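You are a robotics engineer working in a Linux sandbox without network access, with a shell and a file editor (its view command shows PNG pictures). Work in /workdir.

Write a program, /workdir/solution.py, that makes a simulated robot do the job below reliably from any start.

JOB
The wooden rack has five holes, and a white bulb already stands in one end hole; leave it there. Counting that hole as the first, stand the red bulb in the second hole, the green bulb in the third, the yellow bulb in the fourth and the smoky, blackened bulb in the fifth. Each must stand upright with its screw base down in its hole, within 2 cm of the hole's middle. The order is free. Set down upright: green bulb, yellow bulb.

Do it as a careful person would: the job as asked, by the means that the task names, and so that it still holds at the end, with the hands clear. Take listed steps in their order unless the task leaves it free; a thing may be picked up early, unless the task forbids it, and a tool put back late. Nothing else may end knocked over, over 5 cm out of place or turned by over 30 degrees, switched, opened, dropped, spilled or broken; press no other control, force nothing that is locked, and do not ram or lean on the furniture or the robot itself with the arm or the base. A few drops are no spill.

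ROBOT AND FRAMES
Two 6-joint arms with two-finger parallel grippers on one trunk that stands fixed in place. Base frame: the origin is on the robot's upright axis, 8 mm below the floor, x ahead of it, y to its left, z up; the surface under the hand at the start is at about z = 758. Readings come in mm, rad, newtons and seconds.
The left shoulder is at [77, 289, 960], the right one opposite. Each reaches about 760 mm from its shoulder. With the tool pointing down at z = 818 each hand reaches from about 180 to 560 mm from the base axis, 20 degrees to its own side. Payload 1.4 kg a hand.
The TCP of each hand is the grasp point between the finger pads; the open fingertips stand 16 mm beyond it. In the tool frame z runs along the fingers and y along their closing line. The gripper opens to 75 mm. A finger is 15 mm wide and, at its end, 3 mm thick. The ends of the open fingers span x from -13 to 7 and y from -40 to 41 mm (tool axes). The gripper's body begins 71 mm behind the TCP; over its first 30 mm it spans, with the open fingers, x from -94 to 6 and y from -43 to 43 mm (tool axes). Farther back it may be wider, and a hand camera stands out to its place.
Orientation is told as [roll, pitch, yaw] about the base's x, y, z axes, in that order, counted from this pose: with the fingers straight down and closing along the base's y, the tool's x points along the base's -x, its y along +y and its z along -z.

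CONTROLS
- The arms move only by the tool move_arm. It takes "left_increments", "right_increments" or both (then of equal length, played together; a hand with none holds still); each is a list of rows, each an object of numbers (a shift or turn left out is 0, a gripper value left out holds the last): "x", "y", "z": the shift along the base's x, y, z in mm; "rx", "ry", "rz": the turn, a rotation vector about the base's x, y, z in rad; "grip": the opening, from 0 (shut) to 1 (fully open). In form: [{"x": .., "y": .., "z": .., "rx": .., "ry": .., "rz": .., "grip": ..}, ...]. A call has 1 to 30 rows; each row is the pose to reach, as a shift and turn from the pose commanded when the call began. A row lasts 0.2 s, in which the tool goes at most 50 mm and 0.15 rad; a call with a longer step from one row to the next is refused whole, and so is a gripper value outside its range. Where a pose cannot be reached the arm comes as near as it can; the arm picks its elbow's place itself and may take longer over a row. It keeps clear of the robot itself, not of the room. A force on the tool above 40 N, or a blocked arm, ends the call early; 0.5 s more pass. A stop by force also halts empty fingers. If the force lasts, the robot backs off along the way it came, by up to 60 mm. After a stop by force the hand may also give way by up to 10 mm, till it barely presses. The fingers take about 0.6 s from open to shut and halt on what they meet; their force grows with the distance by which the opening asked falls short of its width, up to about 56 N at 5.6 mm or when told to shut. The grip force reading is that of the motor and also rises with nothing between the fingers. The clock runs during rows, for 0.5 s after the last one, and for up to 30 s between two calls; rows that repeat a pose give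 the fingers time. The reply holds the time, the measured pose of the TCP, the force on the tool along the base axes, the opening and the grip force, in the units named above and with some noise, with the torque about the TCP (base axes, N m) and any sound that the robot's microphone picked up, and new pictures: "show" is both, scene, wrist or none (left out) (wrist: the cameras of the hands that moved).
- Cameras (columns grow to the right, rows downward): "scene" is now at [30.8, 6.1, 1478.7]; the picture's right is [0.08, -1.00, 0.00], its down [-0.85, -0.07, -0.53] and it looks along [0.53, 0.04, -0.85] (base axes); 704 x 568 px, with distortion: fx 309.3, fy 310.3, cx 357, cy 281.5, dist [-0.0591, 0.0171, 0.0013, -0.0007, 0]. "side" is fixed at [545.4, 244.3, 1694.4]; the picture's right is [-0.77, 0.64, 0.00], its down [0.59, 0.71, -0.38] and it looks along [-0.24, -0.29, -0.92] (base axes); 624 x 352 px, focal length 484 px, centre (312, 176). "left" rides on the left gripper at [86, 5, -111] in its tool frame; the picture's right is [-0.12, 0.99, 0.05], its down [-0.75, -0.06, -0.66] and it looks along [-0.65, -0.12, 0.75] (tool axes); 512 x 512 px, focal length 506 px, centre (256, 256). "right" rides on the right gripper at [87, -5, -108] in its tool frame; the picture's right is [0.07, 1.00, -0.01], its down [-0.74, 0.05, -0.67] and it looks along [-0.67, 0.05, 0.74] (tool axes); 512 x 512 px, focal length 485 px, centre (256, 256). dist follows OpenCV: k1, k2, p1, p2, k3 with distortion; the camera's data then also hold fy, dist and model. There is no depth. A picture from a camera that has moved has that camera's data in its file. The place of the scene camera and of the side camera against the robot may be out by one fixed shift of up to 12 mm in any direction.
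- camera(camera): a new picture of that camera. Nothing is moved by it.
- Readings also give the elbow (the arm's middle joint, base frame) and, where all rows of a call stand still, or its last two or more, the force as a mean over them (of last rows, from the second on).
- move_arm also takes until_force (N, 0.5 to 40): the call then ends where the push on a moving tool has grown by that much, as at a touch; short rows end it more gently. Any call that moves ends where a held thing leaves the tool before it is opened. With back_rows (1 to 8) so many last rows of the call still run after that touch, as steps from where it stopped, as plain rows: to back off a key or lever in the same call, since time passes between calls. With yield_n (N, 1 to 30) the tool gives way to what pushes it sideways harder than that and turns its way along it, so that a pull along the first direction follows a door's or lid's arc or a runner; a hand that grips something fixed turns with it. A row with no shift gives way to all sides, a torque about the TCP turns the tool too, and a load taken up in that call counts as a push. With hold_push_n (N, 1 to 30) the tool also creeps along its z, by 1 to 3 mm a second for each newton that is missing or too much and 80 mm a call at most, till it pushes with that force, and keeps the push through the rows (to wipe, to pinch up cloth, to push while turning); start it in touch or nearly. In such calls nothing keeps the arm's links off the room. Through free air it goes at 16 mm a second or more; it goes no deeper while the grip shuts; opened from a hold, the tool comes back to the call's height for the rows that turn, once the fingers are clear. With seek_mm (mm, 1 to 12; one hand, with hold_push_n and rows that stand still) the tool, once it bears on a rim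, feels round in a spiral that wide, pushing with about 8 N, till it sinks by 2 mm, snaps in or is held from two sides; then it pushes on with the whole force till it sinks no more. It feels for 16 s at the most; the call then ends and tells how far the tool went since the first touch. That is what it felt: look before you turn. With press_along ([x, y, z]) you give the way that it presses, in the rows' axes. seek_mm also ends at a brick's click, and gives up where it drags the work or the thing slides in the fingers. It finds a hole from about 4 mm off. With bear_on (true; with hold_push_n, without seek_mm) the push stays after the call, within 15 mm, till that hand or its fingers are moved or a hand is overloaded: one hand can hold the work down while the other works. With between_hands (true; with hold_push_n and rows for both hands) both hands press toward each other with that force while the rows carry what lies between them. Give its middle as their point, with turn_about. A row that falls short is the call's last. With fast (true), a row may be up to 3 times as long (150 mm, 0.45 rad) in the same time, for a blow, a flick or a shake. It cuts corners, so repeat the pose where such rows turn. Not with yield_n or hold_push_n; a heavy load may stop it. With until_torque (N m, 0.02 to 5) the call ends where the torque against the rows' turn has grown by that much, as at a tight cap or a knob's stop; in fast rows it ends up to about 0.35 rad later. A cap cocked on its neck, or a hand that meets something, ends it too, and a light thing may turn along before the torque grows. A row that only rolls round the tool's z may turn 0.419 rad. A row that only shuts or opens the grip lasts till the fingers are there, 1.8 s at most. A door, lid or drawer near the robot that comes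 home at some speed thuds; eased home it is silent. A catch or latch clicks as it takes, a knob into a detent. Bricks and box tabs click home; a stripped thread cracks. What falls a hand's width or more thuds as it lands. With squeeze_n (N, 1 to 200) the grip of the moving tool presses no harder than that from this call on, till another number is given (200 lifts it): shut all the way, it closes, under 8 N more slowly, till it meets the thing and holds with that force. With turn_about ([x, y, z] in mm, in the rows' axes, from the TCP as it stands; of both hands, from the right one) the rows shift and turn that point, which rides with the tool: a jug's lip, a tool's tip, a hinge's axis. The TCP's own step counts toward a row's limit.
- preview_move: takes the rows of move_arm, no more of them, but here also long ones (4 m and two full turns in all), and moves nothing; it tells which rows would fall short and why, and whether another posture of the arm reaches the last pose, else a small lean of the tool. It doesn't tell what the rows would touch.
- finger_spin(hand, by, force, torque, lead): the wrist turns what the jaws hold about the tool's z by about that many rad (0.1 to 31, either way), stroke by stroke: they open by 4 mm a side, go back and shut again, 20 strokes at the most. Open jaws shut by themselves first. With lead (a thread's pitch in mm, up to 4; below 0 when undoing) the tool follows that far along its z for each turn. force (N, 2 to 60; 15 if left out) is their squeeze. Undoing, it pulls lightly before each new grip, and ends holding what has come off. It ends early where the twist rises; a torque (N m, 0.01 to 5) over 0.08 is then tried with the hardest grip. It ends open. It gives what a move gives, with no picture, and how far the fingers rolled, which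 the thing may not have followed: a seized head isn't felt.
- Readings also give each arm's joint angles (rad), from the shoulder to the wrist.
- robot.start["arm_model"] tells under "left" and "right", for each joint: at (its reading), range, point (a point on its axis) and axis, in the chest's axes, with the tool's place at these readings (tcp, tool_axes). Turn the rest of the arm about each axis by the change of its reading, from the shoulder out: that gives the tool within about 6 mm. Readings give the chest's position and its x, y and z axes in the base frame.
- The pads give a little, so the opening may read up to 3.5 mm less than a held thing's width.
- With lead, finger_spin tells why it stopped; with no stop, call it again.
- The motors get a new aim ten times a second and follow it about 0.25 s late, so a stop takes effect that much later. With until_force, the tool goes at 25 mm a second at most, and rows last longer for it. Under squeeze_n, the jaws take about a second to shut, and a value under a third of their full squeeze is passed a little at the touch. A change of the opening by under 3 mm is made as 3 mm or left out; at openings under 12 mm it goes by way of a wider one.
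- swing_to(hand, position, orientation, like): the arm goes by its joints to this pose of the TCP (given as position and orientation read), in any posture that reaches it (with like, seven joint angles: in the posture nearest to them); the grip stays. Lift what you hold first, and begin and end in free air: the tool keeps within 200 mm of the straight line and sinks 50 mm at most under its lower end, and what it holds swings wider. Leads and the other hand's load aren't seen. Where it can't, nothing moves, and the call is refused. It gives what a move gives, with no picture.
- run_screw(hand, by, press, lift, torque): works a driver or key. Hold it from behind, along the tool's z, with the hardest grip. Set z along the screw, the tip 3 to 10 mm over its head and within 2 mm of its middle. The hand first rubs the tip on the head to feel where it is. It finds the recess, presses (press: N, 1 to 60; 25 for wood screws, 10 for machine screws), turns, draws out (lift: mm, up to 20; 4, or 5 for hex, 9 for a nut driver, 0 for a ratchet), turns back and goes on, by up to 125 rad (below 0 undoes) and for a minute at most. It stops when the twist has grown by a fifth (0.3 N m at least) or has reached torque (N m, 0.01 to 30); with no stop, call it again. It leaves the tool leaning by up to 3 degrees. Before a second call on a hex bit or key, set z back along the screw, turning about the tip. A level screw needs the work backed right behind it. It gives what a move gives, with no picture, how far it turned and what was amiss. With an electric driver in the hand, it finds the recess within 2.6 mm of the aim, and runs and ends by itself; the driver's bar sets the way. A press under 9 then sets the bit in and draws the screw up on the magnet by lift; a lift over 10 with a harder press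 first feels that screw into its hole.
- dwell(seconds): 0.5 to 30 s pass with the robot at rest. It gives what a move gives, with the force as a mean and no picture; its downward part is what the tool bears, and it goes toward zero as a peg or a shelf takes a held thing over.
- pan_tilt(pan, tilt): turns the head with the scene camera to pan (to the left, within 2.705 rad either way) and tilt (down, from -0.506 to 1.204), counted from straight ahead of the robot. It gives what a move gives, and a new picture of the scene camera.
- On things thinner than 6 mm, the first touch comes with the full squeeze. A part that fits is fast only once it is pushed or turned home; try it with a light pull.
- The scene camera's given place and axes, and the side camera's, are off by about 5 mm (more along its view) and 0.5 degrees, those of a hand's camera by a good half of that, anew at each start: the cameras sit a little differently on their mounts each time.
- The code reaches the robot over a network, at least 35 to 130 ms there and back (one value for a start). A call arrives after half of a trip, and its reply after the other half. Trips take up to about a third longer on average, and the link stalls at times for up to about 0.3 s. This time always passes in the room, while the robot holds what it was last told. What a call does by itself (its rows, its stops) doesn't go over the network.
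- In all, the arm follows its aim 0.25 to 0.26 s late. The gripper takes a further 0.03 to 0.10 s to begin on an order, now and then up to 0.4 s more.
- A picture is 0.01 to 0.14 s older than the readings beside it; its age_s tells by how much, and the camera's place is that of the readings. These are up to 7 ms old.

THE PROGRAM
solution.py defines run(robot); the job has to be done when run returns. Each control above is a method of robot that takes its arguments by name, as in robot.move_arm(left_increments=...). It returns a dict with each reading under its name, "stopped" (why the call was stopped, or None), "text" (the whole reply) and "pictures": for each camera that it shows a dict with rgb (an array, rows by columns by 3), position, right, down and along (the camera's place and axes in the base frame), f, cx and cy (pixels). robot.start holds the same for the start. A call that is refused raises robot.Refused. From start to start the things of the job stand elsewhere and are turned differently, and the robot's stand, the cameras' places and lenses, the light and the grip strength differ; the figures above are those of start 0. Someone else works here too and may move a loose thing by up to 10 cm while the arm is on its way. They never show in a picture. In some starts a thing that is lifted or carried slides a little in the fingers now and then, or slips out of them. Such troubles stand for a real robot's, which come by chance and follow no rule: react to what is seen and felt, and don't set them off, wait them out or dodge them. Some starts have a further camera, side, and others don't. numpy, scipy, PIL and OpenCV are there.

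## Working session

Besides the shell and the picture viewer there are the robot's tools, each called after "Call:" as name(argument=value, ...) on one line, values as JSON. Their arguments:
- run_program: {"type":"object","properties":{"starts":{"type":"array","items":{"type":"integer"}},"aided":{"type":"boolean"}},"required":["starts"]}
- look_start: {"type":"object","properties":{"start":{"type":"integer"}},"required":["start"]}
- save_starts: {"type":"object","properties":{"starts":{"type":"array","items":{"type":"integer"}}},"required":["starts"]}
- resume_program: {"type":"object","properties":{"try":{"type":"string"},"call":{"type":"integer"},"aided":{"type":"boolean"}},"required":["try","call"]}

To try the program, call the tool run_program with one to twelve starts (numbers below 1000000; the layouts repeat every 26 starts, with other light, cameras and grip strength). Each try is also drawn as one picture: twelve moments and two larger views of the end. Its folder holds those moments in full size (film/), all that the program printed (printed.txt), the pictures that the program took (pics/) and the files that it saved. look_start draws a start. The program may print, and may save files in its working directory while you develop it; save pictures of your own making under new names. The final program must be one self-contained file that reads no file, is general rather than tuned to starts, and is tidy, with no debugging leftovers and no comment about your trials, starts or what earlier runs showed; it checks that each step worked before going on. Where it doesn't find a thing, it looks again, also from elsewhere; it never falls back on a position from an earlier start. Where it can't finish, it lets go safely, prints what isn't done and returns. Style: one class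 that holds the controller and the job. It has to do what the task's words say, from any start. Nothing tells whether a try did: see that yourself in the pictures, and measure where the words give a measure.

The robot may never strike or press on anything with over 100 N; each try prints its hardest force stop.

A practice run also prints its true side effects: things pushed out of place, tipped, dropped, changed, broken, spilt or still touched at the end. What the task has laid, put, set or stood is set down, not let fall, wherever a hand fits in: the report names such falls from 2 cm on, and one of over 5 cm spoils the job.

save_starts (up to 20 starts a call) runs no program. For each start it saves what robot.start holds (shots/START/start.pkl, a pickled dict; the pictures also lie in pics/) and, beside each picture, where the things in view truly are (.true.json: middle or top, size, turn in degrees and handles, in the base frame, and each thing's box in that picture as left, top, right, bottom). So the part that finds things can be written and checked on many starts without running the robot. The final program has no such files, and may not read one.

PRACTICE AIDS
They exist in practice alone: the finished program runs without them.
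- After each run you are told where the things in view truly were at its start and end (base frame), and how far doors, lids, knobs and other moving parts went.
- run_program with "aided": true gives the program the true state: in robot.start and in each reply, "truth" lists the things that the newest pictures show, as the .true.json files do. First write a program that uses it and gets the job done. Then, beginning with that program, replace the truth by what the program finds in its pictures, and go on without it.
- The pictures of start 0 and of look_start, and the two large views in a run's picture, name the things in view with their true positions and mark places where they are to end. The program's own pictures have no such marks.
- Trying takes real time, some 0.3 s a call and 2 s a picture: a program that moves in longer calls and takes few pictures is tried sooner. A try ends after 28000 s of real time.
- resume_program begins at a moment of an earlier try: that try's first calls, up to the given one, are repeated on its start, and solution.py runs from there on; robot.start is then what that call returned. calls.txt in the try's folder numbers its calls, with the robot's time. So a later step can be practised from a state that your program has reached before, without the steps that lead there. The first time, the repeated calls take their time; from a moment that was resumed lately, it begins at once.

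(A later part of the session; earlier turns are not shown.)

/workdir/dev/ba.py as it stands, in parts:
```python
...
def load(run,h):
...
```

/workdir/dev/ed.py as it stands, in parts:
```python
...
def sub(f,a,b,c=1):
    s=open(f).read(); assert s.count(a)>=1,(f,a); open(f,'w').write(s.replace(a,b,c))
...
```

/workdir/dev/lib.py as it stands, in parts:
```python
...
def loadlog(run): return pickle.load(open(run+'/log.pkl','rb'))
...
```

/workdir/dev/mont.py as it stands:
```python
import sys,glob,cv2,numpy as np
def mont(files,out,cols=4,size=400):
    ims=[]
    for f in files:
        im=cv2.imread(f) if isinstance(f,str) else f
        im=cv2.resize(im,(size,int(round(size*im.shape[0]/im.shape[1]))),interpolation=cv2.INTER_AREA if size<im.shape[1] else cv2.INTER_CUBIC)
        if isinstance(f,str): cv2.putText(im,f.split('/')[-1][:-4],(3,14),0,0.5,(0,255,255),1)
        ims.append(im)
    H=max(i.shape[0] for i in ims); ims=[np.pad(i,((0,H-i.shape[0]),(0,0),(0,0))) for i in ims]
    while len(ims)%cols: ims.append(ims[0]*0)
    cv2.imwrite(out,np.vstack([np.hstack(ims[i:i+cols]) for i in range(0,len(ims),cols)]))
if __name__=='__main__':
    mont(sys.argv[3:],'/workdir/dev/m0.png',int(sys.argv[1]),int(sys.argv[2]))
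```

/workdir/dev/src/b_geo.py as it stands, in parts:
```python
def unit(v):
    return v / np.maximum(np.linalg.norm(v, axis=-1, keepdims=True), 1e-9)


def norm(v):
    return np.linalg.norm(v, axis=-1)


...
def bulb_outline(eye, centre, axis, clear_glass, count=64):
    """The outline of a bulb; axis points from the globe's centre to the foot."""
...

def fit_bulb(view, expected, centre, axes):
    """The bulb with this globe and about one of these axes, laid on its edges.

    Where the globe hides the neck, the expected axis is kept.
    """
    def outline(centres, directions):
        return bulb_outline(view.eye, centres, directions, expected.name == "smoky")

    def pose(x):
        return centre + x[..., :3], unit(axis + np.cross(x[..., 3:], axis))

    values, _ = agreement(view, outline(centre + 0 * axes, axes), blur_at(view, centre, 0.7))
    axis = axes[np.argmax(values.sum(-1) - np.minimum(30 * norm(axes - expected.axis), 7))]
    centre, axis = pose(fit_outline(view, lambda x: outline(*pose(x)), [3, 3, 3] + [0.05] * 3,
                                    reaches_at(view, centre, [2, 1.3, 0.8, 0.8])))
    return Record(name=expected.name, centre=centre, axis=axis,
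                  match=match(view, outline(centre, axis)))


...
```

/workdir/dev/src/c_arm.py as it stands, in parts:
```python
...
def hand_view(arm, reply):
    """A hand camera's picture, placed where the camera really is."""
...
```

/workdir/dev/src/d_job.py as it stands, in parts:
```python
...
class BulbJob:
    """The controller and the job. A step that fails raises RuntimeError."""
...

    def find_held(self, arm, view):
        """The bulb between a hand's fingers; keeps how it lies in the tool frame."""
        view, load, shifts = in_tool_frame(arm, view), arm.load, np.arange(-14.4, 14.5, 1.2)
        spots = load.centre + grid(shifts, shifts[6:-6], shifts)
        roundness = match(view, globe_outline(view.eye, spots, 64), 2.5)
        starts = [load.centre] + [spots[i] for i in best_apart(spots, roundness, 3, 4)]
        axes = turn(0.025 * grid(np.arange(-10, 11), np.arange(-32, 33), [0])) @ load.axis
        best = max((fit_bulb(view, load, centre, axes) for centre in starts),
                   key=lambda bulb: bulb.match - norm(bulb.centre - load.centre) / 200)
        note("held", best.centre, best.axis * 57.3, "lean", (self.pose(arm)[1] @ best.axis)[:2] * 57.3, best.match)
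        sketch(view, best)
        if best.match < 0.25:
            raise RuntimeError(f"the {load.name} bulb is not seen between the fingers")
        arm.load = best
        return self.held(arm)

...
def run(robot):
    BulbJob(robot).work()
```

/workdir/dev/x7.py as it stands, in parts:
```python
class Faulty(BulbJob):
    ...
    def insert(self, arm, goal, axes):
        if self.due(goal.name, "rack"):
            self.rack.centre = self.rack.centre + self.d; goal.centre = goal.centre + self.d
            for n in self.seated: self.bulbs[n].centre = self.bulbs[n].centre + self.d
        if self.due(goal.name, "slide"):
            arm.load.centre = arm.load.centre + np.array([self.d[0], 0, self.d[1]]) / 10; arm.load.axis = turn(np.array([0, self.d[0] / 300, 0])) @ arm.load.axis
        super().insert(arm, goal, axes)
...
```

Call:
run_program(starts=[1,2,3,5,7,8], aided=true)

```text
start 1: the program ran to its end; ended at 633 s after 173 calls; force stops 0; side effects: none; picture: runs/019_start1/film.png
truly, at the start (base frame, mm): red bulb middle [467.0, 163.0, 797.0], turned -163.0 degrees; wooden bulb rack middle [575.0, -28.0, 761.0], turned -93.0 degrees; green bulb middle [432.0, 81.0, 797.0], turned -90.0 degrees; yellow bulb middle [442.0, -82.0, 797.0], turned -93.0 degrees; blackened bulb middle [502.0, -252.0, 797.0], turned -170.0 degrees; empty hole of the bulb rack top [568.0, -164.0, 754.0], turned -93.0 degrees; white bulb middle [581.0, 108.0, 806.0], turned 170.0 degrees; test clamp lid middle [478.0, 607.0, 782.0], turned to -0.0 degrees (shut 0.0, open 100.0)
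truly, at the end (base frame, mm): red bulb middle [578.0, 40.0, 806.0], turned -148.0 degrees; wooden bulb rack middle [576.0, -28.0, 761.0], turned -92.0 degrees; green bulb middle [575.0, -26.0, 806.0], turned -142.0 degrees; yellow bulb middle [575.0, -96.0, 806.0], turned -100.0 degrees; blackened bulb middle [572.0, -164.0, 806.0], turned -95.0 degrees; empty hole of the bulb rack top [571.0, -164.0, 754.0], turned -92.0 degrees; white bulb middle [579.0, 109.0, 806.0], turned 171.0 degrees; test clamp lid middle [478.0, 607.0, 782.0], turned to -0.0 degrees (shut 0.0, open 100.0); red holder tail middle [442.0, -683.0, 751.0]; black lamp holder middle [367.0, -766.0, 765.0], turned -14.0 degrees
truly, parts that move: test clamp lid turns from 0 (shut) to 100 (open) degrees: -0 at the start, -0 to -0 on the way, -0 at the end
Starting over: FAULT dropped.
Starting over: FAULT dropped.
All bulbs stand in their holes.

start 2: the program ran to its end; ended at 627 s after 167 calls; force stops 0; side effects: none; picture: runs/019_start2/film.png
truly, at the start (base frame, mm): red bulb middle [345.0, 265.0, 801.0], turned -98.0 degrees; wooden bulb rack middle [512.0, 49.0, 764.0], turned -83.0 degrees; green bulb middle [388.0, 148.0, 801.0], turned -178.0 degrees; yellow bulb middle [410.0, -5.0, 801.0], turned -84.0 degrees; blackened bulb middle [452.0, -259.0, 801.0], turned 110.0 degrees; empty hole of the bulb rack top [527.0, -86.0, 757.0], turned -83.0 degrees; white bulb middle [496.0, 184.0, 809.0], turned 167.0 degrees
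truly, at the end (base frame, mm): red bulb middle [503.0, 118.0, 809.0], turned -113.0 degrees; wooden bulb rack middle [512.0, 49.0, 764.0], turned -83.0 degrees; green bulb middle [513.0, 49.0, 809.0], turned -178.0 degrees; yellow bulb middle [519.0, -20.0, 809.0], turned -4.0 degrees; blackened bulb middle [528.0, -85.0, 809.0], turned 56.0 degrees; empty hole of the bulb rack top [527.0, -86.0, 757.0], turned -83.0 degrees; white bulb middle [496.0, 184.0, 809.0], turned 167.0 degrees; test clamp lid middle [344.0, 682.0, 786.0], turned to -0.0 degrees (shut 0.0, open 100.0); black lamp holder middle [437.0, -692.0, 769.0], turned -5.0 degrees; red holder tail middle [499.0, -599.0, 755.0]
truly, parts that move: test clamp lid turns from 0 (shut) to 100 (open) degrees: -0 at the start, -0 to -0 on the way, -0 at the end; lighter key slides from 0 (shut) to 4 (open) mm: -0 at the start, -0 to -0 on the way, -0 at the end
Starting over: FAULT dropped.
Starting over: FAULT dropped.
Starting over: the smoky bulb is not where it was.
Starting over: the smoky bulb is not where it was looked for.
All bulbs stand in their holes.

start 3: the program ran to its end; ended at 615 s after 173 calls; force stops 0; side effects: none; picture: runs/019_start3/film.png
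truly, at the start (base frame, mm): red bulb middle [423.0, 263.0, 799.0], turned 172.0 degrees; wooden bulb rack middle [497.0, -2.0, 762.0], turned -89.0 degrees; green bulb middle [311.0, 51.0, 799.0], turned 6.0 degrees; yellow bulb middle [399.0, -22.0, 799.0], turned 92.0 degrees; blackened bulb middle [349.0, -199.0, 799.0], turned 172.0 degrees; empty hole of the bulb rack top [500.0, -138.0, 755.0], turned -89.0 degrees; white bulb middle [494.0, 134.0, 807.0], turned 39.0 degrees; test clamp lid middle [354.0, 625.0, 784.0], turned to -0.0 degrees (shut 0.0, open 100.0)
truly, at the end (base frame, mm): red bulb middle [492.0, 65.0, 807.0], turned 151.0 degrees; wooden bulb rack middle [495.0, -2.0, 762.0], turned -89.0 degrees; green bulb middle [493.0, -3.0, 807.0], turned -14.0 degrees; yellow bulb middle [496.0, -71.0, 807.0], turned -33.0 degrees; blackened bulb middle [499.0, -138.0, 807.0], turned -174.0 degrees; empty hole of the bulb rack top [498.0, -138.0, 755.0], turned -89.0 degrees; white bulb middle [490.0, 134.0, 807.0], turned 40.0 degrees; test clamp lid middle [354.0, 625.0, 784.0], turned to -0.0 degrees (shut 0.0, open 100.0); red holder tail middle [412.0, -665.0, 752.0]; black lamp holder middle [343.0, -753.0, 766.0], turned -10.0 degrees; red wire end middle [449.0, -777.0, 749.0], turned -107.0 degrees
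truly, parts that move: test clamp lid turns from 0 (shut) to 100 (open) degrees: -0 at the start, -0 to -0 on the way, -0 at the end
Starting over: the rack is not where it was.
Starting over: FAULT dropped.
Starting over: the left arm stopped: stopped in row 4 (left hand): the arm was blocked; the commanded pose is now the measured one.
Starting over: FAULT dropped.
All bulbs stand in their holes.

start 5: the program ran to its end; ended at 557 s after 153 calls; force stops 0; side effects: none; picture: runs/019_start5/film.png
truly, at the start (base frame, mm): red bulb middle [357.0, 150.0, 798.0], turned -5.0 degrees; wooden bulb rack middle [538.0, -44.0, 762.0], turned -94.0 degrees; green bulb middle [448.0, 19.0, 798.0], turned 1.0 degrees; yellow bulb middle [351.0, -94.0, 798.0], turned -171.0 degrees; blackened bulb middle [304.0, -295.0, 798.0], turned -93.0 degrees; empty hole of the bulb rack top [529.0, -179.0, 755.0], turned -94.0 degrees; white bulb middle [547.0, 92.0, 807.0], turned -16.0 degrees
truly, at the end (base frame, mm): red bulb middle [541.0, 26.0, 807.0], turned -86.0 degrees; wooden bulb rack middle [539.0, -43.0, 762.0], turned -93.0 degrees; green bulb middle [538.0, -42.0, 807.0], turned -16.0 degrees; yellow bulb middle [535.0, -109.0, 807.0], turned 173.0 degrees; blackened bulb middle [531.0, -179.0, 807.0], turned 4.0 degrees; empty hole of the bulb rack top [531.0, -179.0, 755.0], turned -93.0 degrees; white bulb middle [546.0, 93.0, 807.0], turned -16.0 degrees; test clamp lid middle [453.0, 594.0, 783.0], turned to -0.0 degrees (shut 0.0, open 100.0); red holder tail middle [393.0, -695.0, 752.0]; black lamp holder middle [317.0, -777.0, 766.0], turned -15.0 degrees
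truly, parts that move: test clamp lid turns from 0 (shut) to 100 (open) degrees: -0 at the start, -0 to -0 on the way, -0 at the end
Starting over: FAULT dropped.
Starting over: FAULT dropped.
Starting over: the smoky bulb is not where it was looked for.
All bulbs stand in their holes.

start 7: the program ran to its end; ended at 544 s after 156 calls; force stops 0; side effects: none; picture: runs/019_start7/film.png
truly, at the start (base frame, mm): red bulb middle [445.0, 199.0, 802.0], turned 165.0 degrees; wooden bulb rack middle [566.0, 41.0, 765.0], turned -85.0 degrees; green bulb middle [409.0, 57.0, 802.0], turned -89.0 degrees; yellow bulb middle [407.0, -84.0, 802.0], turned 100.0 degrees; blackened bulb middle [469.0, -226.0, 802.0], turned 89.0 degrees; empty hole of the bulb rack top [579.0, -95.0, 758.0], turned -85.0 degrees; white bulb middle [553.0, 176.0, 810.0], turned -58.0 degrees; test clamp lid middle [378.0, 656.0, 786.0], turned to -0.0 degrees (shut 0.0, open 100.0)
truly, at the end (base frame, mm): red bulb middle [562.0, 110.0, 810.0], turned 6.0 degrees; wooden bulb rack middle [570.0, 42.0, 765.0], turned -83.0 degrees; green bulb middle [571.0, 42.0, 810.0], turned -81.0 degrees; yellow bulb middle [578.0, -25.0, 810.0], turned 99.0 degrees; blackened bulb middle [585.0, -93.0, 810.0], turned -71.0 degrees; empty hole of the bulb rack top [585.0, -93.0, 758.0], turned -83.0 degrees; white bulb middle [552.0, 177.0, 810.0], turned -56.0 degrees; test clamp lid middle [378.0, 656.0, 786.0], turned to -0.0 degrees (shut 0.0, open 100.0); red holder tail middle [529.0, -626.0, 755.0]; black lamp holder middle [467.0, -719.0, 769.0], turned -5.0 degrees
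truly, parts that move: test clamp lid turns from 0 (shut) to 100 (open) degrees: -0 at the start, -0 to -0 on the way, -0 at the end
Starting over: FAULT dropped.
Starting over: FAULT dropped.
All bulbs stand in their holes.

start 8: the program ran to its end; ended at 747 s after 167 calls; force stops 0; side effects: red bulb was dropped, not set down; picture: runs/019_start8/film.png
truly, at the start (base frame, mm): red bulb middle [551.0, 269.0, 811.0], turned -179.0 degrees; wooden bulb rack middle [546.0, 52.0, 775.0], turned -89.0 degrees; green bulb middle [363.0, 66.0, 811.0], turned 65.0 degrees; yellow bulb middle [399.0, -48.0, 811.0], turned 90.0 degrees; blackened bulb middle [478.0, -162.0, 811.0], turned 1.0 degrees; empty hole of the bulb rack top [549.0, -84.0, 768.0], turned -89.0 degrees; white bulb middle [543.0, 188.0, 820.0], turned -65.0 degrees; test clamp lid middle [406.0, 680.0, 796.0], turned to -0.0 degrees (shut 0.0, open 100.0)
truly, at the end (base frame, mm): red bulb middle [746.0, 196.0, 786.0], turned -128.0 degrees; wooden bulb rack middle [548.0, 52.0, 775.0], turned -88.0 degrees; green bulb middle [548.0, 51.0, 820.0], turned 72.0 degrees; yellow bulb middle [551.0, -17.0, 820.0], turned -48.0 degrees; blackened bulb middle [553.0, -83.0, 820.0], turned 8.0 degrees; empty hole of the bulb rack top [552.0, -84.0, 768.0], turned -88.0 degrees; white bulb middle [542.0, 188.0, 820.0], turned -64.0 degrees; test clamp lid middle [406.0, 680.0, 796.0], turned to -0.0 degrees (shut 0.0, open 100.0); red holder tail middle [459.0, -609.0, 765.0]; black lamp holder middle [390.0, -697.0, 779.0], turned -10.0 degrees; red wire end middle [496.0, -722.0, 761.0], turned -107.0 degrees
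truly, parts that move: test clamp lid turns from 0 (shut) to 100 (open) degrees: -0 at the start, -0 to -0 on the way, -0 at the end
Starting over: FAULT dropped.
Starting over: no hand can get at the red bulb.
Starting over: no hand can get at the red bulb.
Starting over: no hand can get at the red bulb.
Starting over: FAULT dropped.
Starting over: no hand can get at the red bulb.
Starting over: no hand can get at the red bulb.
Starting over: no hand can get at the red bulb.
Starting over: no hand can get at the red bulb.
Starting over: no hand can get at the red bulb.
Starting over: no hand can get at the red bulb.
Starting over: no hand can get at the red bulb.
Starting over: no hand can get at the red bulb.
Not done: the red bulb is not seen in hole 2.
```

```bash
cd /workdir && python dev/stat.py 019 | cut -c1-220; cut -c1-200 runs/019_start3/notes.txt | head -90
```

```text
019_start1 grip [4. 2. 2.] held 0.41 loose 0.45 0.41 rack 4 0.43 0.89 carry 17.78 cal 3.5 [-22. -21. -21. -21.] rgys
      #47 TRUTH moved green bulb (444.00 79.00 819.00) (482.00 33.00 770.00) 77
      #48 TROUBLE FAULT dropped
      #64 TRUTH moved green bulb (448.00 60.00 799.00) (467.00 78.00 769.00) 77
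      #128 TRUTH moved blackened bulb (507.00 -255.00 820.00) (524.00 -292.00 769.00) 77
      #129 TROUBLE FAULT dropped
019_start2 grip [2. 2. 2.] held 0.41 loose 0.18 0.42 rack 4 0.58 0.92 carry 12.89 cal 3.7 [-21. -23. -21. -22.] rgys
      #64 TRUTH moved yellow bulb (411.00 -10.00 836.00) (325.00 48.00 773.00) 78
      #65 TROUBLE FAULT dropped
      #83 TRUTH moved yellow bulb (340.00 152.00 803.00) (329.00 149.00 802.00) 5
      #114 TRUTH moved blackened bulb (459.00 -255.00 831.00) (500.00 -341.00 773.00) 78
      #115 TROUBLE FAULT dropped
      #123 TROUBLE the smoky bulb is not where it was
      #148 TROUBLE the smoky bulb is not where it was looked for
019_start3 grip [2. 2. 3.] held 0.42 loose 0.43 0.34 rack 10 0.53 0.0 carry 11.39 cal 4.1 [-21. -22. -22. -20.] rggys
      #47 TROUBLE the rack is not where it was
      #81 TRUTH moved yellow bulb (392.00 -19.00 828.00) (389.00 -15.00 799.00) 29
      #82 TRUTH moved yellow bulb (389.00 -15.00 799.00) (376.00 24.00 771.00) 77
      #82 TROUBLE FAULT dropped
      #102 STOP/SOUND stopped in row 4 (left hand): the arm was blocked; the commanded pose is now the measured one (left hand out of reach, approached as far as the arm can: row 4 (row 4: the arm would mee
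      #102 TROUBLE the left arm stopped: stopped in row 4 (left hand): the arm was blocked; the commanded pose is now the measured one
      #134 TRUTH moved blackened bulb (355.00 -202.00 827.00) (368.00 -182.00 770.00) 78
      #135 TROUBLE FAULT dropped
      #152 TRUTH moved blackened bulb (372.00 -152.00 800.00) (370.00 -162.00 800.00) 3
019_start5 grip [1. 1. 2.] held 0.43 loose 0.16 0.36 rack 2 0.51 0.75 carry 7.93 cal 1.8 [-19. -21. -21. -20.] rgys
      #23 TRUTH moved red bulb (361.00 146.00 832.00) (361.00 141.00 770.00) 78
      #24 TROUBLE FAULT dropped
      #108 TRUTH moved blackened bulb (305.00 -288.00 830.00) (290.00 -291.00 770.00) 77
      #109 TROUBLE FAULT dropped
      #117 TROUBLE the smoky bulb is not where it was looked for
019_start7 grip [2. 1. 2.] held 0.43 loose 0.41 0.3 rack 4 0.21 0.63 carry 17.01 cal 3.5 [-21. -22. -22. -21.] rggys
      #22 TRUTH moved red bulb (454.00 203.00 831.00) (415.00 257.00 773.00) 78
      #23 TRUTH moved red bulb (415.00 257.00 773.00) (410.00 261.00 773.00) 78
      #23 TROUBLE FAULT dropped
      #116 TRUTH moved blackened bulb (471.00 -233.00 836.00) (409.00 -248.00 773.00) 78
      #117 TROUBLE FAULT dropped
019_start8 grip [2. 2. 2.] held 0.4 loose 0.48 0.32 rack 3 0.52 0.9 carry 12.88 cal 5.1 [-21. -21. -20.] gys
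      #22 TRUTH moved red bulb (544.00 277.00 923.00) (746.00 196.00 786.00) 84
      #23 TROUBLE FAULT dropped
      #29 TROUBLE no hand can get at the red bulb
      #33 TROUBLE no hand can get at the red bulb
      #37 TROUBLE no hand can get at the red bulb
      #67 TRUTH moved yellow bulb (401.00 -41.00 840.00) (392.00 -199.00 783.00) 77
      #68 TROUBLE FAULT dropped
      #82 TRUTH moved yellow bulb (390.00 -37.00 789.00) (388.00 -43.00 783.00) 77
      #137 TROUBLE no hand can get at the red bulb
      #141 TROUBLE no hand can get at the red bulb
      #145 TROUBLE no hand can get at the red bulb
      #149 TROUBLE no hand can get at the red bulb
      #153 TROUBLE no hand can get at the red bulb
      #157 TROUBLE no hand can get at the red bulb
      #161 TROUBLE no hand can get at the red bulb
      #165 TROUBLE no hand can get at the red bulb
#0 camera -0.90 36.60 0.71
#0 camera 0.15 35.55 0.72
#0 FAULT victims (smoky yellow)
#2 survey [481.3   3.6 773.8] {'white': 0} {'red': array([408. , 271. , 818.3]), 'green': array([297. ,  55. , 818.3]), 'yellow': array([384. , -17. , 818.3]), 'smoky': array([ 336. , -197. ,  818.3])
#8 survey [481.3   3.5 773.8] {'white': 0} {'red': array([408. , 271. , 818.3]), 'green': array([297. ,  55. , 818.3]), 'yellow': array([384. , -17. , 818.3]), 'smoky': array([ 336. , -197. ,  818.3])
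#8 cal left [3.1 1.3 3.5 2.1] [ 1.  -1.2  0.   0.3 -5.   1.4  0.5] [-35.5   8.7  -9.7]
#14 survey [481.3   3.5 773.8] {'white': 0} {'red': array([408. , 271. , 818.3]), 'green': array([297. ,  55. , 818.3]), 'yellow': array([384. , -17. , 818.3]), 'smoky': array([ 333. , -197. ,  818.3]
#14 cal right [2.3 1.5 4.1 1.5] [ 0.6 -0.5  0.  -0.4 -1.2  2.4  4.2] [-24.9   4.5  -9.2]
#15 loose red ([-1.5  0.3 -2.6] [  0.4   0.7 -57.3] 0.60) (0.27 0.22)
#15 option red left 3.12 [479.5  71.5 826.3] [ -0.   -0.  -57.3] [ 15.8 -15.8  52.7] (1.00 0.93 0.91)
#15 plan red left 3.12 0.91 insert [479.5  71.5 826.3] [ -0.   -0.  -57.3]
#17 loose red ([-0.2 -0.2 -2.7] [  1.4   0.2 -57.3] 0.63) (0.13 0.08 0.07)
#17 lined [ 2.2 -0.5 56.7]
#18 held [-5.4 -1.  -3.2] [ 14.5 -14.8  53.4] lean [1.6 0.1] 0.63
#18 at grip [-2.4 -1.   1.8]
#19 carry 15.97 [ 0.8 90.   0. ]
#21 held [-4.2 -0.1 -3.3] [ 14.7 -15.6  53.1] lean [ 0.9 -0.9] 0.66
#21 rack [ 1.6 -3.3 -0.2] [ 0.3 -0.3 -0.7] 0.62 0.95 0.67
#22 held [-4.2 -0.1 -3.3] [ 14.8 -15.6  53.1] lean [ 0.7 -0.5] 0.67
#22 rack [-0.3 -0.5  0.5] [ 0.3 -0.2 -0.5] 0.56 0.93 0.53
#22 hover [ 2.9 -0.9  7.1] [0.8 0.4 0. ] [-0.  -3.6  0.  -1.5 -0.9  1.4  1.8]
#23 held [-4.2 -0.1 -3.3] [ 14.8 -15.6  53.1] lean [ 0.6 -0.5] 0.66
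#23 rack [0.4 0.1 0.3] [ 0.3 -0.2 -0.4] 0.56 0.91 0.53
#23 hover [ 1.9 -1.9  6.6] [-0.1 -0.7  0. ] [ 0.  -6.7  0.   0.3 -1.7  1.7  0.1]
#24 PECK red 0 [-1.8  1.4 -9.8]
#25 depth [ -1.4   0.9 -21.2]
#26 depth [  2.   -0.3 -22.3]
#27 held [-4.3 -0.1 -3.6] [ 14.1 -16.1  53.1] lean [ 0.4 -0.8] 0.48
#27 SEATED [  1.9  -1.5 -21. ]
#31 survey [481.    3.4 773.8] {'white': 0, 'red': 1} {'green': array([297. ,  55. , 818.3]), 'yellow': array([384. , -17. , 818.3]), 'smoky': array([ 333. , -197. ,  818.3])}
#32 loose green ([-1.2  3.1 -3.8] [  0.7   0.4 -57.3] 0.67) (0.25 0.22)
#32 option green left 2.88 [481.    3.4 826.3] [ -0.   -0.  -57.3] [ 20.9 -10.5  52.3] (1.00 0.77 0.96)
#32 option green right 3.33 [481.    3.4 826.3] [ -0.   -0.  -57.3] [25.6 -0.  51.3] (1.00 1.00 1.00)
#32 plan green right 3.33 1.00 insert [481.    3.4 826.3] [ -0.   -0.  -57.3]
#35 loose green ([-2.2  1.7  1.7] [  0.2   1.6 -57.3] 0.69) (0.21 0.21)
#35 lined [-2.7  2.  54.6]
#36 loose green ([0.2 0.  0.3] [  0.1   1.7 -57.3] 0.70) (0.27 0.09 0.04 -0.00)
#36 lined [ 0.2 -0.1 55. ]
#37 held [-2.5  1.3 -4.2] [24.   0.4 52. ] lean [-0.   1.9] 0.65
#37 at grip [0.5 1.3 0.8]
#38 carry 12.99 [  0.2 -30.   40. ]
#40 held [-2.1  0.1 -4.3] [23.1  0.  52.5] lean [0.9 2.7] 0.56
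#40 rack [ 1.9 -0.2  4. ] [-0.2 -1.   1.4] 0.80 0.98 0.58
#41 held [-2.2  0.1 -4.4] [22.9  0.  52.5] lean [0.5 0.4] 0.62
#41 rack [-0.1  1.5 -1. ] [ 0.5  0.3 -0.5] 0.55 0.99 0.54
#41 hover [ 0.3 -0.9  6.9] [-1.6 -2.1  0. ] [ 0.4 -3.8  0.  -4.  -1.1 -0.7  1.7]
#42 held [-2.   0.  -4.5] [22.9  0.  52.5] lean [1.  0.6] 0.60
#42 rack [-0.  -0.5  0.5] [ 0.2 -0.3  0.4] 0.70 0.99 0.60
#42 hover [ 3.   2.8 13.3] [-0.6  0.5  0. ] [ 0.  -2.6  0.   2.8 -6.8 -0.9  0.1]
#43 PECK green 0 [ -1.8  -0.4 -11.3]
#44 depth [  1.9   1.2 -22. ]
#45 depth [  2.    2.4 -23. ]
#46 held [-2.  -0.  -5.3] [12.8 -1.3 55.8] lean [6.  9.7] 0.48
#47 held [-2.3  0.  -5.5] [22.9  0.  52.5] lean [-4.5 -8.7] 0.64
#47 rack [-8.1  5.3  0.2] [0. 0. 0.] 0.00 0.00 0.53
#47 TROUBLE the rack is not where it was
#47 carry 11.39 [0.2 0.  0. ]
#49 held [-2.7  0.2 -5.3] [23.4 -0.2 52.3] lean [-0.9 -1.7] 0.65
#52 depth [2.  1.8 2.7]
#53 held [-2.6  0.1 -5.3] [23.  -0.3 52.5] lean [0.4 0.5] 0.59
#57 survey [481.4   3.7 773.8] {'white': 0, 'red': 1} {'green': array([351. ,  91. , 818.3]), 'yellow': array([384. , -17. , 818.3]), 'smoky': array([ 333. , -197. ,  818.3])}
#58 loose green ([-2.1  0.4 -2.8] [  0.7  -0.  -57.3] 0.65) (0.30 0.25 0.16)
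#58 option green left 2.90 [481.4   3.7 826.3] [ -0.   -0.  -57.3] [ 20.9 -10.5  52.3] (1.00 0.77 0.96)
#58 option green right 3.31 [481.4   3.7 826.3] [ -0.   -0.  -57.3] [25.6 -0.  51.3] (1.00 1.00 1.00)
#58 plan green right 3.31 1.00 insert [481.4   3.7 826.3] [ -0.   -0.  -57.3]
#61 loose green ([-2.1 -1.1  3. ] [  0.7   1.8 -57.3] 0.69) (0.34 0.11 -0.01)
#61 lined [ 0.6  2.4 52.4]
#62 held [-4.1  0.7 -5.7] [23.1 -0.1 52.4] lean [1.2 2.5] 0.68
#62 at grip [-1.1  0.7 -0.7]
#63 carry 12.90 [ 0.2 30.  40. ]
#65 held [-3.5  0.1 -5.7] [22.7  0.3 52.6] lean [0.9 3.2] 0.58
#65 rack [ 1.8 -0.1  4. ] [-0.2 -1.   1.3] 0.78 0.98 0.62
#66 held [-3.5  0.1 -5.8] [22.7  0.4 52.6] lean [0.9 0.5] 0.60
#66 rack [ 0.1  0.6 -0.5] [ 0.  -0.3  0.4] 0.64 0.98 0.56
#66 hover [ 2.8  0.9 10.1] [ 0.1 -0.9  0. ] [-0.3 -1.7  0.  -4.7  1.  -1.9 -1.4]
#67 PECK green 0 [-1.3 -1.1 -7.8]
#68 depth [  0.    0.4 -21.1]
#69 depth [  0.2   1.3 -23.2]
#70 held [-3.6  0.1 -6.5] [21.7  0.2 53. ] lean [0.4 1.1] 0.46
#70 SEATED [ -0.1   2.4 -21.6]
#74 survey [480.5   3.6 773.8] {'white': 0, 'red': 1, 'green': 2} {'yellow': array([384. , -17. , 818.3]), 'smoky': array([ 333. , -197. ,  818.3])}
#75 loose yellow ([-0.7 -0.3  3.4] [  0.9   0.2 -57.3] 0.68) (0.32 0.28 0.18)
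#75 option yellow left 2.87 [482.2 -64.4 826.3] [ -0.   -0.  -57.3] [ 27.9 -18.6  46.5] (1.00 0.81 0.87)
#75 option yellow right 3.42 [482.2 -64.4 826.3] [ -0.   -0.  -57.3] [21.3 -0.  53.2] (1.00 1.00 1.00)
#75 plan yellow right 3.42 1.00 insert [482.2 -64.4 826.3] [ -0.   -0.  -57.3]
#77 loose yellow ([-0.5  0.6  1.9] [  0.4   1.9 -57.3] 0.75) (0.12 0.16 0.03)
#77 lined [-2.8  0.5 54. ]
#78 held [-3.1 -0.4 -4.4] [19.2  0.  54. ] lean [0.3 2.1] 0.68
#78 at grip [-0.1 -0.4  0.6]
#79 carry 17.79 [ 0.2 30.   0. ]
```

```bash
cd /workdir && python dev/mont.py 2 512 runs/019_start3/sk042.png runs/019_start3/sk046.png runs/019_start3/sk047.png runs/019_start3/sk070.png; sed -n 90,135p runs/019_start3/notes.txt | cut -c1-420; grep -n "PECK\|SEATED\|depth" runs/019_start7/notes.txt
```

```text
#79 carry 17.79 [ 0.2 30.   0. ]
#81 TRUTH moved yellow bulb (392.00 -19.00 828.00) (389.00 -15.00 799.00) 29
#82 TRUTH moved yellow bulb (389.00 -15.00 799.00) (376.00 24.00 771.00) 77
#82 TROUBLE FAULT dropped
#86 survey [480.5   3.6 773.8] {'white': 0, 'red': 1, 'green': 2} {'yellow': array([354. ,  37. , 818.3]), 'smoky': array([ 333. , -197. ,  818.3])}
#87 loose yellow ([ 21.2   5.8 -42. ] [-44.1 -32.8 -16.1] 0.54) (0.18 0.16 0.13)
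#88 loose yellow ([ 0.7  1.9 -0.4] [-44.4 -32.8 -15.2] 0.55) (0.21 0.20 0.19)
#88 option yellow left 0.43 [347.6 120.4 818.3] [ -0.   -0.  -57.3] [-53.8   0.   19.6] (0.21 0.33 0.52)
#88 option yellow left 0.84 [345.4 210.3 818.3] [ -0.   -0.  -57.3] [-53.8   0.   19.6] (0.21 0.46 0.52)
#88 plan yellow left 0.84 0.21 stand [345.4 210.3 818.3] [ -0.   -0.  -57.3]
#90 loose yellow ([ 3.6 -2.9 -2.2] [-44.8 -32.3 -15.2] 0.68) (0.09 0.11 0.10)
#90 lined [ 1.5  5.2 57.1]
#91 loose yellow ([-0.1  0.1 -0.2] [-44.9 -32.3 -15.2] 0.68) (0.09 0.15)
#91 lined [-0.4 -1.4 56.7]
#92 held [-3.8  1.  -3.5] [-54.1  -0.7  18.8] lean [-45.  -32.4] 0.73
#92 at grip [-0.8  1.   1.5]
#93 carry 20.00 [0.2 0.  0. ]
#95 held [-3.9  0.1 -3.6] [-54.   -0.1  19. ] lean [-0.9 -0.5] 0.66
#98 depth [ 2.2  3.1 -0.4]
#99 held [-3.9  0.1 -3.7] [-54.3  -0.   18.3] lean [2. 1.] 0.60
#102 STOP/SOUND stopped in row 4 (left hand): the arm was blocked; the commanded pose is now the measured one (left hand out of reach, approached as far as the arm can: row 4 (row 4: the arm would meet the robot's body; short by 21.0 mm and 0.0 rad) stopped in row 4 (left hand): the arm was blocked; the commanded pose is now the measured one)
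#102 TROUBLE the left arm stopped: stopped in row 4 (left hand): the arm was blocked; the commanded pose is now the measured one
#105 survey [480.4   3.7 773.8] {'white': 0, 'red': 1, 'green': 2} {'yellow': array([348. , 217. , 818.3]), 'smoky': array([ 333. , -197. ,  818.3])}
#106 loose yellow ([-4.1  2.  -1.5] [  0.9   0.2 -57.3] 0.68) (0.27 0.23 0.19)
#106 option yellow left 2.75 [482.2 -64.3 826.3] [ -0.   -0.  -57.3] [ 27.9 -18.6  46.5] (1.00 0.81 0.87)
#106 option yellow right 2.94 [482.2 -64.3 826.3] [ -0.   -0.  -57.3] [28.6 14.3 47.6] (0.93 1.00 0.93)
#106 plan yellow right 2.94 0.93 insert [482.2 -64.3 826.3] [ -0.   -0.  -57.3]
#109 loose yellow ([-2.2 -0.7  6.1] [  0.2   2.5 -57.2] 0.65) (0.22 0.09 -0.03 0.02)
#109 lined [-3.3  0.7 48.7]
#110 loose yellow ([ 1.3 -0.6 -0.2] [  0.1   2.5 -57.2] 0.65) (0.31 0.05)
#110 lined [-1.7 -2.2 52.3]
#111 held [-0.5  1.8 -2.1] [26.1 14.2 49. ] lean [-0.1  3.1] 0.62
#111 at grip [2.5 1.8 2.9]
#112 held [-1.5  1.7 -3.1] [26.  14.1 49.1] lean [-0.  3.] 0.62
#112 at grip [1.5 1.7 1.9]
#113 held [-3.7 -0.3 -5.9] [25.6 14.1 49.3] lean [-0.1  3.2] 0.59
#113 at grip [-0.7 -0.3 -0.9]
#114 carry 15.61 [  0.8 120.    0. ]
#116 held [-3.3 -0.  -6.1] [26.  13.8 49.2] lean [2.  2.6] 0.56
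#116 rack [ 0.9 -1.   2.8] [-0.4 -1.   1.2] 1.00 0.97 0.84
#117 held [-3.3 -0.  -6. ] [26.  13.9 49.1] lean [0.7 0.4] 0.58
#117 rack [ 0.   1.1 -1.2] [-0.1 -0.3  0.3] 0.61 0.97 0.70
#117 hover [ 0.6 -0.2  8.3] [-1.9 -1.5  0. ] [ -0.1 -13.2   0.   10.8 -12.9   2.2   3.9]
#118 held [-3.3 -0.  -5.9] [26.3 13.9 49. ] lean [0.9 0.3] 0.54
#118 rack [-0.1 -0.5  0.5] [-0.2 -0.5  0.6] 0.64 0.98 0.75
#118 hover [2.8 1.  8.7] [ 0.1 -0.4  0. ] [  0.7 -11.8   0.    8.5 -11.1   2.6   3.8]
38:#39 depth [ 7.7  1.4 -4.6]
56:#54 PECK red 0 [ -1.2   1.5 -10.4]
57:#55 depth [  0.3   0.3 -22.3]
58:#56 depth [  3.2   0.9 -23.3]
60:#57 SEATED [  2.3   0.3 -21.2]
94:#76 PECK green 0 [-2.4  1.2 -4.9]
95:#77 depth [ -0.7   1.9 -18.1]
96:#78 depth [  1.8   0.2 -20.6]
106:#83 PECK green 1 [ -1.2   2.  -11. ]
107:#84 depth [  2.    0.9 -22.8]
108:#85 depth [  4.    0.8 -23.8]
110:#86 SEATED [  4.2  -0.1 -21.5]
132:#101 PECK yellow 0 [-1.1 -0.3 -9.5]
133:#102 depth [ -0.3  -0.3 -18.9]
134:#103 depth [  1.7   1.7 -23.9]
135:#104 depth [  3.1   2.7 -23.7]
137:#105 SEATED [  3.9   1.2 -22.5]
168:#133 depth [ 3.5  2.4 -2.6]
190:#149 PECK smoky 0 [ -1.7  -0.6 -11.7]
191:#150 depth [ -0.3   0.2 -21.2]
192:#151 depth [  1.7   0.9 -22.1]
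194:#152 SEATED [ -2.    1.1 -20.9]
```

View /workdir/dev/m0.png

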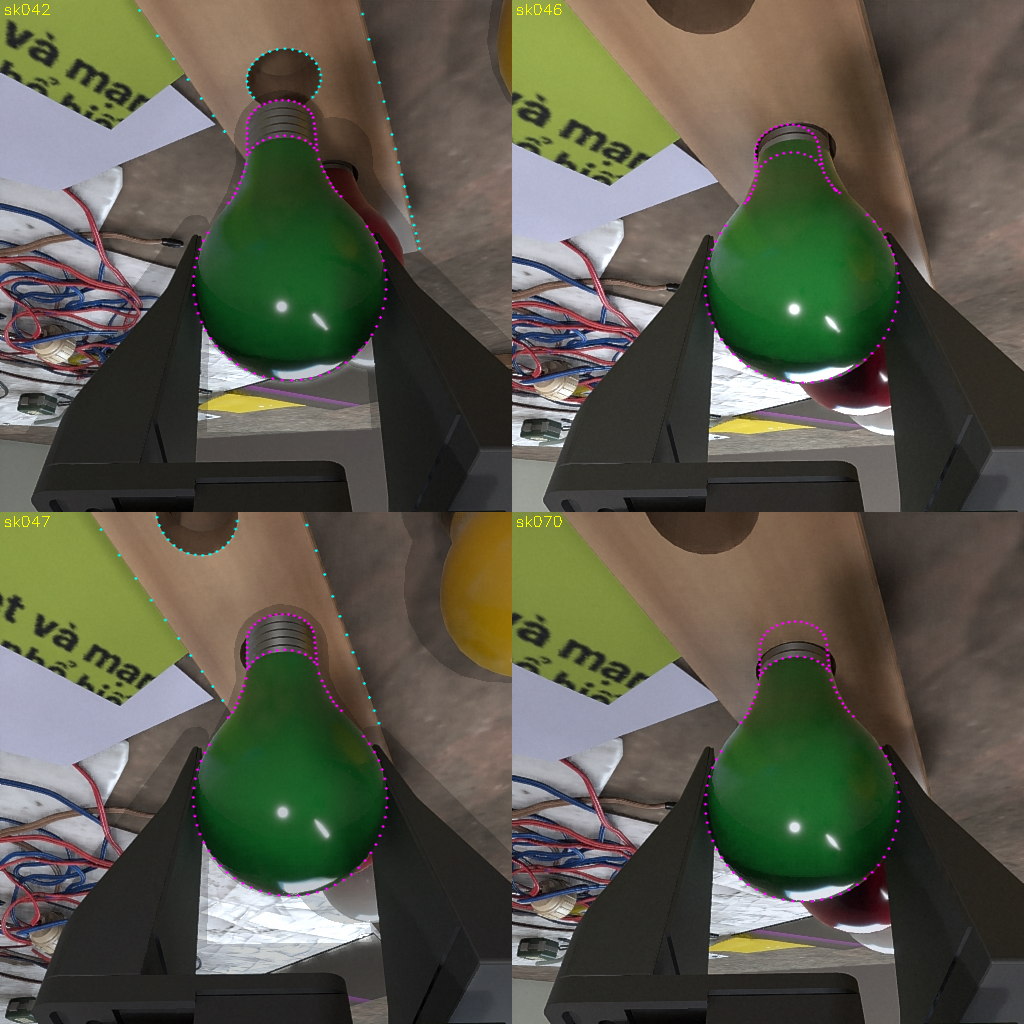

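```bash
cd /workdir && cat dev/ed.py dev/lib.py; cat dev/t_z.py; ls dev; ls runs | tail -40
```

```text
G='/workdir/dev/src/b_geo.py'; A='/workdir/dev/src/c_arm.py'; D='/workdir/dev/src/d_job.py'; C='/workdir/dev/src/a_const.py'
def sub(f,a,b,c=1):
    s=open(f).read(); assert s.count(a)>=1,(f,a); open(f,'w').write(s.replace(a,b,c))
def between(f,a,b,new):
    s=open(f).read(); i=s.index(a); j=s.index(b,i) if b else len(s); open(f,'w').write(s[:i]+new+s[j:])
import glob,pickle,sys,time,os
for f in sorted(glob.glob('/workdir/dev/src/*.py')): exec(compile(open(f).read(),f,'exec'))
from mont import mont
np.set_printoptions(suppress=True,precision=1,linewidth=200)
def loadlog(run): return pickle.load(open(run+'/log.pkl','rb'))
TN={'red':'red bulb','green':'green bulb','yellow':'yellow bulb','smoky':'blackened bulb','white':'white bulb'}
def truerack(T):
    a=np.array(T['white bulb']['centre']); b=np.array(T['empty hole of the bulb rack']['top']); u=unit((b-a)*[1,1,0])
    return Record(centre=np.array(T['wooden bulb rack']['centre'])+[0,0,15],axes=np.column_stack([u,np.cross(UP,u),UP]))
def draw(view,outlines,k=1,im=None):
    if im is None: im=cv2.resize(view.rgb[...,::-1]*(0.7+0.3*view.clear[...,None])+(1-view.clear[...,None])*[40,0,0],None,fx=k,fy=k,interpolation=cv2.INTER_CUBIC).clip(0,255).astype(np.uint8)
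    for o,col in zip(outlines,[(255,0,255),(0,255,255),(255,255,0),(0,0,255)]*5):
        p,n,s=in_picture(view,o)
        for q in p[s]: cv2.circle(im,tuple(np.round(((q+.5)*k-.5)*8).astype(int)),8,col,-1,cv2.LINE_AA,3)
    return im
def fmt(a):
    if isinstance(a, float): return '%.2f' % a
    if isinstance(a, (list, tuple)): return '(' + ' '.join(map(fmt, a)) + ')'
    return str(a)
def note(*a): print(*map(fmt,a))
def sketch(*a): pass
import pickle,numpy as np,sys,re,glob
TN={'red':'red bulb','green':'green bulb','yellow':'yellow bulb','smoky':'blackened bulb'}
E={n:[] for n in TN}
for run in sorted(sum((glob.glob('runs/%s_*'%a) for a in sys.argv[1:]),[])):
    L=pickle.load(open(run+'/log.pkl','rb')); s=run[5:]; name=None; last=None
    for l in open(run+'/notes.txt'):
        w=l.split()
        if len(w)<3: continue
        if w[1]=='plan': name=w[2]; first=True
        if w[1]=='hover': last=(int(w[0][1:]),float(re.findall(r'\[([^\]]*)\]',l)[0].split()[2]))
        if w[1]=='PECK' and first:
            T={t['name']:t for t in L[last[0]][2]['truth']}; first=False
            e=last[1]-(T[TN[name]]['centre'][2]-52-T['wooden bulb rack']['centre'][2]-15); E[name].append(e)
            s+='  %s %5.1f (%5.1f)'%(name[0],e,float(re.findall(r'\[([^\]]*)\]',l)[0].split()[2]))
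    print(s)
for n,e in E.items(): print(n,np.mean(e).round(1),np.std(e).round(1))
ba.py
bobs.pkl
cal.pkl
chk.py
dbg.py
ed.py
fitj.py
fitk.py
fitk2.py
head.py
head2.py
jf.py
kin.py
lay.py
lib.py
m0.png
m1.png
mk.sh
mont.py
obs.pkl
p075.png
p076.png
prof.py
src
src_v1
src_v2
stat.py
t_bulb.py
t_c11.py
t_c11b.py
t_cal.py
t_cal2.py
t_cal3.py
t_crop.py
t_fing.py
t_fing2.py
t_full.py
t_head.py
t_held.py
t_j.py
t_lie.py
t_plan.py
t_seat.py
t_smoky.py
t_stiff.py
t_tr.py
t_z.py
t_z2.py
t_z3.py
x1.py
x2.py
x3.py
x4.py
x5.py
x6.py
x7.py
013_start53
013_start63
014_start53
014_start63
014_start79
014_start80
014_start82
014_start83
014_start84
014_start85
015_start0
015_start1
015_start2
015_start4
015_start5
015_start6
016_start0
016_start1
016_start2
016_start4
016_start5
016_start6
017_start11
017_start12
017_start2
017_start4
017_start53
017_start9
018_start10166
018_start104551
018_start237464
018_start390293
018_start46205
018_start577780
019_start1
019_start2
019_start3
019_start5
019_start7
019_start8
```

```bash
cd /workdir && cp -r dev/src dev/src_v3 && cat > /tmp/e1.py <<'EOF'
import sys; sys.path.insert(0,'/workdir/dev')
from ed import *
sub(G,'''def fit_bulb(view, expected, centre, axes):
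    """The bulb with this globe and about one of these axes, laid on its edges.

    Where the globe hides the neck, the expected axis is kept.
    """
    def outline(centres, directions):
        return bulb_outline(view.eye, centres, directions, expected.name == "smoky")
''','''def fit_bulb(view, expected, centre, axes, hidden=()):
    """The bulb with this globe and about one of these axes, laid on its edges.

    Hidden parts are left out. Where the globe hides the neck, the expected axis is kept.
    """
    def outline(centres, directions):
        whole = bulb_outline(view.eye, centres, directions, expected.name == "smoky")
        whole.seen &= ~np.isin(whole.part, hidden)
        return whole
''')
sub(D,'''    def find_held(self, arm, view):''','''    def find_held(self, arm, view, hidden=()):''')
sub(D,'''fit_bulb(view, load, centre, axes) for''','''fit_bulb(view, load, centre, axes, hidden) for''')
EOF
python /tmp/e1.py
cat > dev/t_ease.py <<'EOF'
import sys,re; sys.path.insert(0,'dev')
exec(open('dev/lib.py').read())
def note(*a): pass
V=lambda s,i=0:np.array(re.findall(r'\[([^\]]*)\]',s)[i].split(),float)
from multiprocessing import Pool
def one(run):
    L=loadlog(run); out=[]
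    job=BulbJob(Record(start=L[0][2])); peck=False
    for l in open(run+'/notes.txt'):
        w=l.split()
        if len(w)<3: continue
        if w[1]=='plan': name,hand=w[2],w[3]
        if w[1]=='PECK': peck=True; deep=False
        if w[1]=='depth': deep=V(l)[2]<-15
        if w[1]=='held':
            if peck and deep:
                arm=job.arms[hand]; job.reply=L[int(w[0][1:])][2]; r=[]
                for hid in ((),('screw','end'),('screw','end','collar')):
                    arm.load=Record(name=name,centre=last[0],axis=unit(last[1]))
                    job.find_held(arm,hand_view(arm,job.reply),hid)
                    r+=[norm(arm.load.axis-unit(last[1]))*57.3,norm(arm.load.centre-last[0]),arm.load.match*100]
                out.append((run[5:],w[0],name,np.array(r)))
            peck=False; last=V(l,0),V(l,1)
    return out
R=sum(Pool(6).map(one,sorted(sum((glob.glob('runs/%s_*'%a) for a in sys.argv[1:]),[]))),[])
for r in R:
    if r[3][[0,3,6]].max()>4: print(*r)
A=np.array([r[3] for r in R]); print(len(A),'max',A.max(0),'mean',A.mean(0),'min',A.min(0))
EOF
nproc; time python dev/t_ease.py 017 018 019
```

```text
2
017_start12 #86 smoky [ 1.7  0.4 48.5  1.6  0.3 58.7  6.9  0.4 64.7]
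017_start53 #72 yellow [ 3.9  2.7 42.8  4.7  2.7 54.7  5.8  2.7 60.6]
019_start3 #46 green [10.7  0.8 47.8  1.4  1.  62.3  1.   0.9 65.3]
019_start5 #77 green [ 8.4  0.7 45.   8.5  0.7 60.1  1.5  0.8 62. ]
019_start8 #53 green [ 8.   1.1 47.2  2.4  1.1 63.6  2.2  1.1 64.8]
74 max [10.7  2.7 53.2  8.5  2.7 68.2  6.9  2.7 74.5] mean [ 1.5  0.6 45.7  1.3  0.6 57.5  1.6  0.6 62.3] min [ 0.1  0.  37.4  0.1  0.  45.   0.2  0.  49.9]
real	0m50.081s
user	1m34.502s
sys	0m4.293s
```

```bash
cd /workdir && sed -n 78,112p runs/019_start7/notes.txt | cut -c1-200; sed -n 28,42p runs/019_start7/notes.txt | cut -c1-200; python dev/mont.py 2 512 runs/019_start7/sk075.png runs/019_start7/sk079.png runs/019_start7/sk080.png runs/019_start7/sk086.png
```

```text
#70 hover [ 2.9 -0.9 14.1] [-0.8  1.4  0. ] [-0.2  2.   0.  -2.3 -2.3  0.9 -1.7]
#71 held [-4.6  0.3 -4.7] [ 13.5 -20.   52. ] lean [ 1.  -0.7] 0.58
#71 rack [-0.   1.2  1.6] [-0.4  0.9  1.5] 0.36 0.93 0.29
#71 hover [ 3.7 -2.1  8.9] [ 1.3 -0.7  0. ] [ 1.2  3.5  0.  -2.7 -1.4  1.8 -1.3]
#72 held [-4.6  0.3 -4.7] [ 13.6 -20.   52. ] lean [ 0.4 -0.1] 0.56
#72 rack [-0.3 -0.4  1. ] [-0.2  0.4  0.6] 0.31 0.76 0.27
#72 hover [ 1.1 -0.2  2. ] [0.6 0.1 0. ] [ 0.8 -0.9  0.  -5.   0.5  1.5 -1. ]
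#73 held [-4.6  0.3 -4.7] [ 13.5 -20.   52. ] lean [ 0.2 -0. ] 0.57
#73 rack [ 1.  -0.8 -2.5] [-0.6  0.1  0.7] 0.27 0.63 0.21
#73 hover [-1.5  1.4  4.9] [-2.7  2.2  0. ] [  0.6  -3.8   0.  -11.2   2.5   0.6  -1.5]
#74 held [-4.7  0.3 -4.7] [ 13.5 -20.   52. ] lean [ 0.8 -0.5] 0.57
#74 rack [-1.1  1.   2.6] [-0.4  0.7  1.2] 0.38 0.93 0.29
#74 hover [ 4.  -2.6  5.6] [ 2.6 -1.7  0. ] [ 0.7 -6.   0.  -8.5  1.9 -0.2 -3. ]
#75 held [-4.7  0.3 -4.7] [ 13.6 -20.   52. ] lean [ 0.7 -0.2] 0.56
#75 rack [ 0.8 -0.7 -1.8] [-0.6  1.   1.7] 0.34 0.85 0.28
#75 hover [ 1.2 -0.   8.4] [-1.   1.3  0. ] [  0.5  -6.8   0.  -11.8   4.8  -1.4  -2.9]
#76 PECK green 0 [-2.4  1.2 -4.9]
#77 depth [ -0.7   1.9 -18.1]
#78 depth [  1.8   0.2 -20.6]
#79 held [-4.5  0.3 -5.5] [ 11.8 -20.4  52.2] lean [ 0.4 -1.5] 0.49
#80 held [-4.6  0.3 -5.5] [ 13.1 -20.3  52. ] lean [-0.5  1.1] 0.56
#80 rack [-0.3  1.1  3.5] [-0.3  0.4  0.9] 0.53 0.90 0.37
#81 held [-4.6  0.3 -5.5] [ 13.1 -20.3  52. ] lean [ 1.  -0.6] 0.56
#81 rack [0.4 1.1 0.1] [-0.8  1.5  2.7] 0.44 0.94 0.34
#81 hover [ 3.  -3.8 11.7] [-0.  -1.9  0. ] [  0.7  -4.6   0.  -10.1   3.4   1.8  -0.2]
#82 held [-4.6  0.3 -5.5] [ 13.1 -20.3  52. ] lean [ 1.2 -0.7] 0.54
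#82 rack [-0.6 -1.  -0.5] [-0.7  1.3  2.4] 0.50 0.94 0.41
#82 hover [ 4.3 -2.1 15.1] [0.4 0.4 0. ] [-0.1 -3.5  0.  -2.4 -1.5  1.2 -1. ]
#83 PECK green 1 [ -1.2   2.  -11. ]
#84 depth [  2.    0.9 -22.8]
#85 depth [  4.    0.8 -23.8]
#86 held [-4.7  0.5 -6.2] [ 12.3 -20.7  52. ] lean [ 0.6 -0.8] 0.43
#86 SEATED [  4.2  -0.1 -21.5]
#90 survey [568.5  37.3 781.8] {'white': 0, 'red': 1, 'green': 2} {'yellow': array([408. , -86. , 826.3]), 'smoky': array([ 468. , -230. ,  826.3])}
#91 loose yellow ([-1.8 -3.   1.8] [  0.8   0.3 -57.3] 0.69) (0.30 0.25)
#29 option red left 0.45 [ 481.5 -122.2  826.3] [ -0.   -0.  -57.3] [39.3 25.6 32.9] (0.25 0.26 0.62)
#29 plan red left 1.82 0.27 stand [414.7 263.3 826.3] [ -0.   -0.  -57.3]
#31 loose red ([ 0.9 -5.4 -0.6] [-36.9 -41.8 -13.1] 0.79) (0.19 0.06 0.10)
#31 lined [ 4.2 -4.3 55.9]
#32 loose red ([ 0.3 -0.3  0.2] [-37.  -41.8 -13. ] 0.76) (0.16 0.13)
#32 lined [ 1.6  0.8 54.9]
#33 held [-3.6 -1.1 -4.1] [47.3 14.5 29. ] lean [-36.4 -41.5] 0.58
#33 at grip [-0.6 -1.1  0.9]
#34 carry 20.00 [0.2 0.  0. ]
#36 held [-3.4 -0.2 -4.1] [47.3 14.3 29.1] lean [0.4 1.2] 0.50
#39 depth [ 7.7  1.4 -4.6]
#40 held [-3.4 -0.2 -4.1] [47.5 14.5 28.5] lean [1.  0.3] 0.47
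#44 survey [566.8  36.6 781.8] {'white': 0} {'red': array([423. , 265. , 826.3]), 'green': array([411. ,  55. , 826.3]), 'yellow': array([408. , -86. , 826.3]), 'smoky': array([ 468. , -230. ,  826.3]
#45 loose red ([-7.2 -0.9  0.2] [  1.    0.9 -57.3] 0.69) (0.22 0.20 0.16)
#45 option red left 2.96 [560.4 104.3 834.3] [ -0.   -0.  -57.3] [ 15.8 -15.8  52.7] (1.00 1.00 0.83)
```

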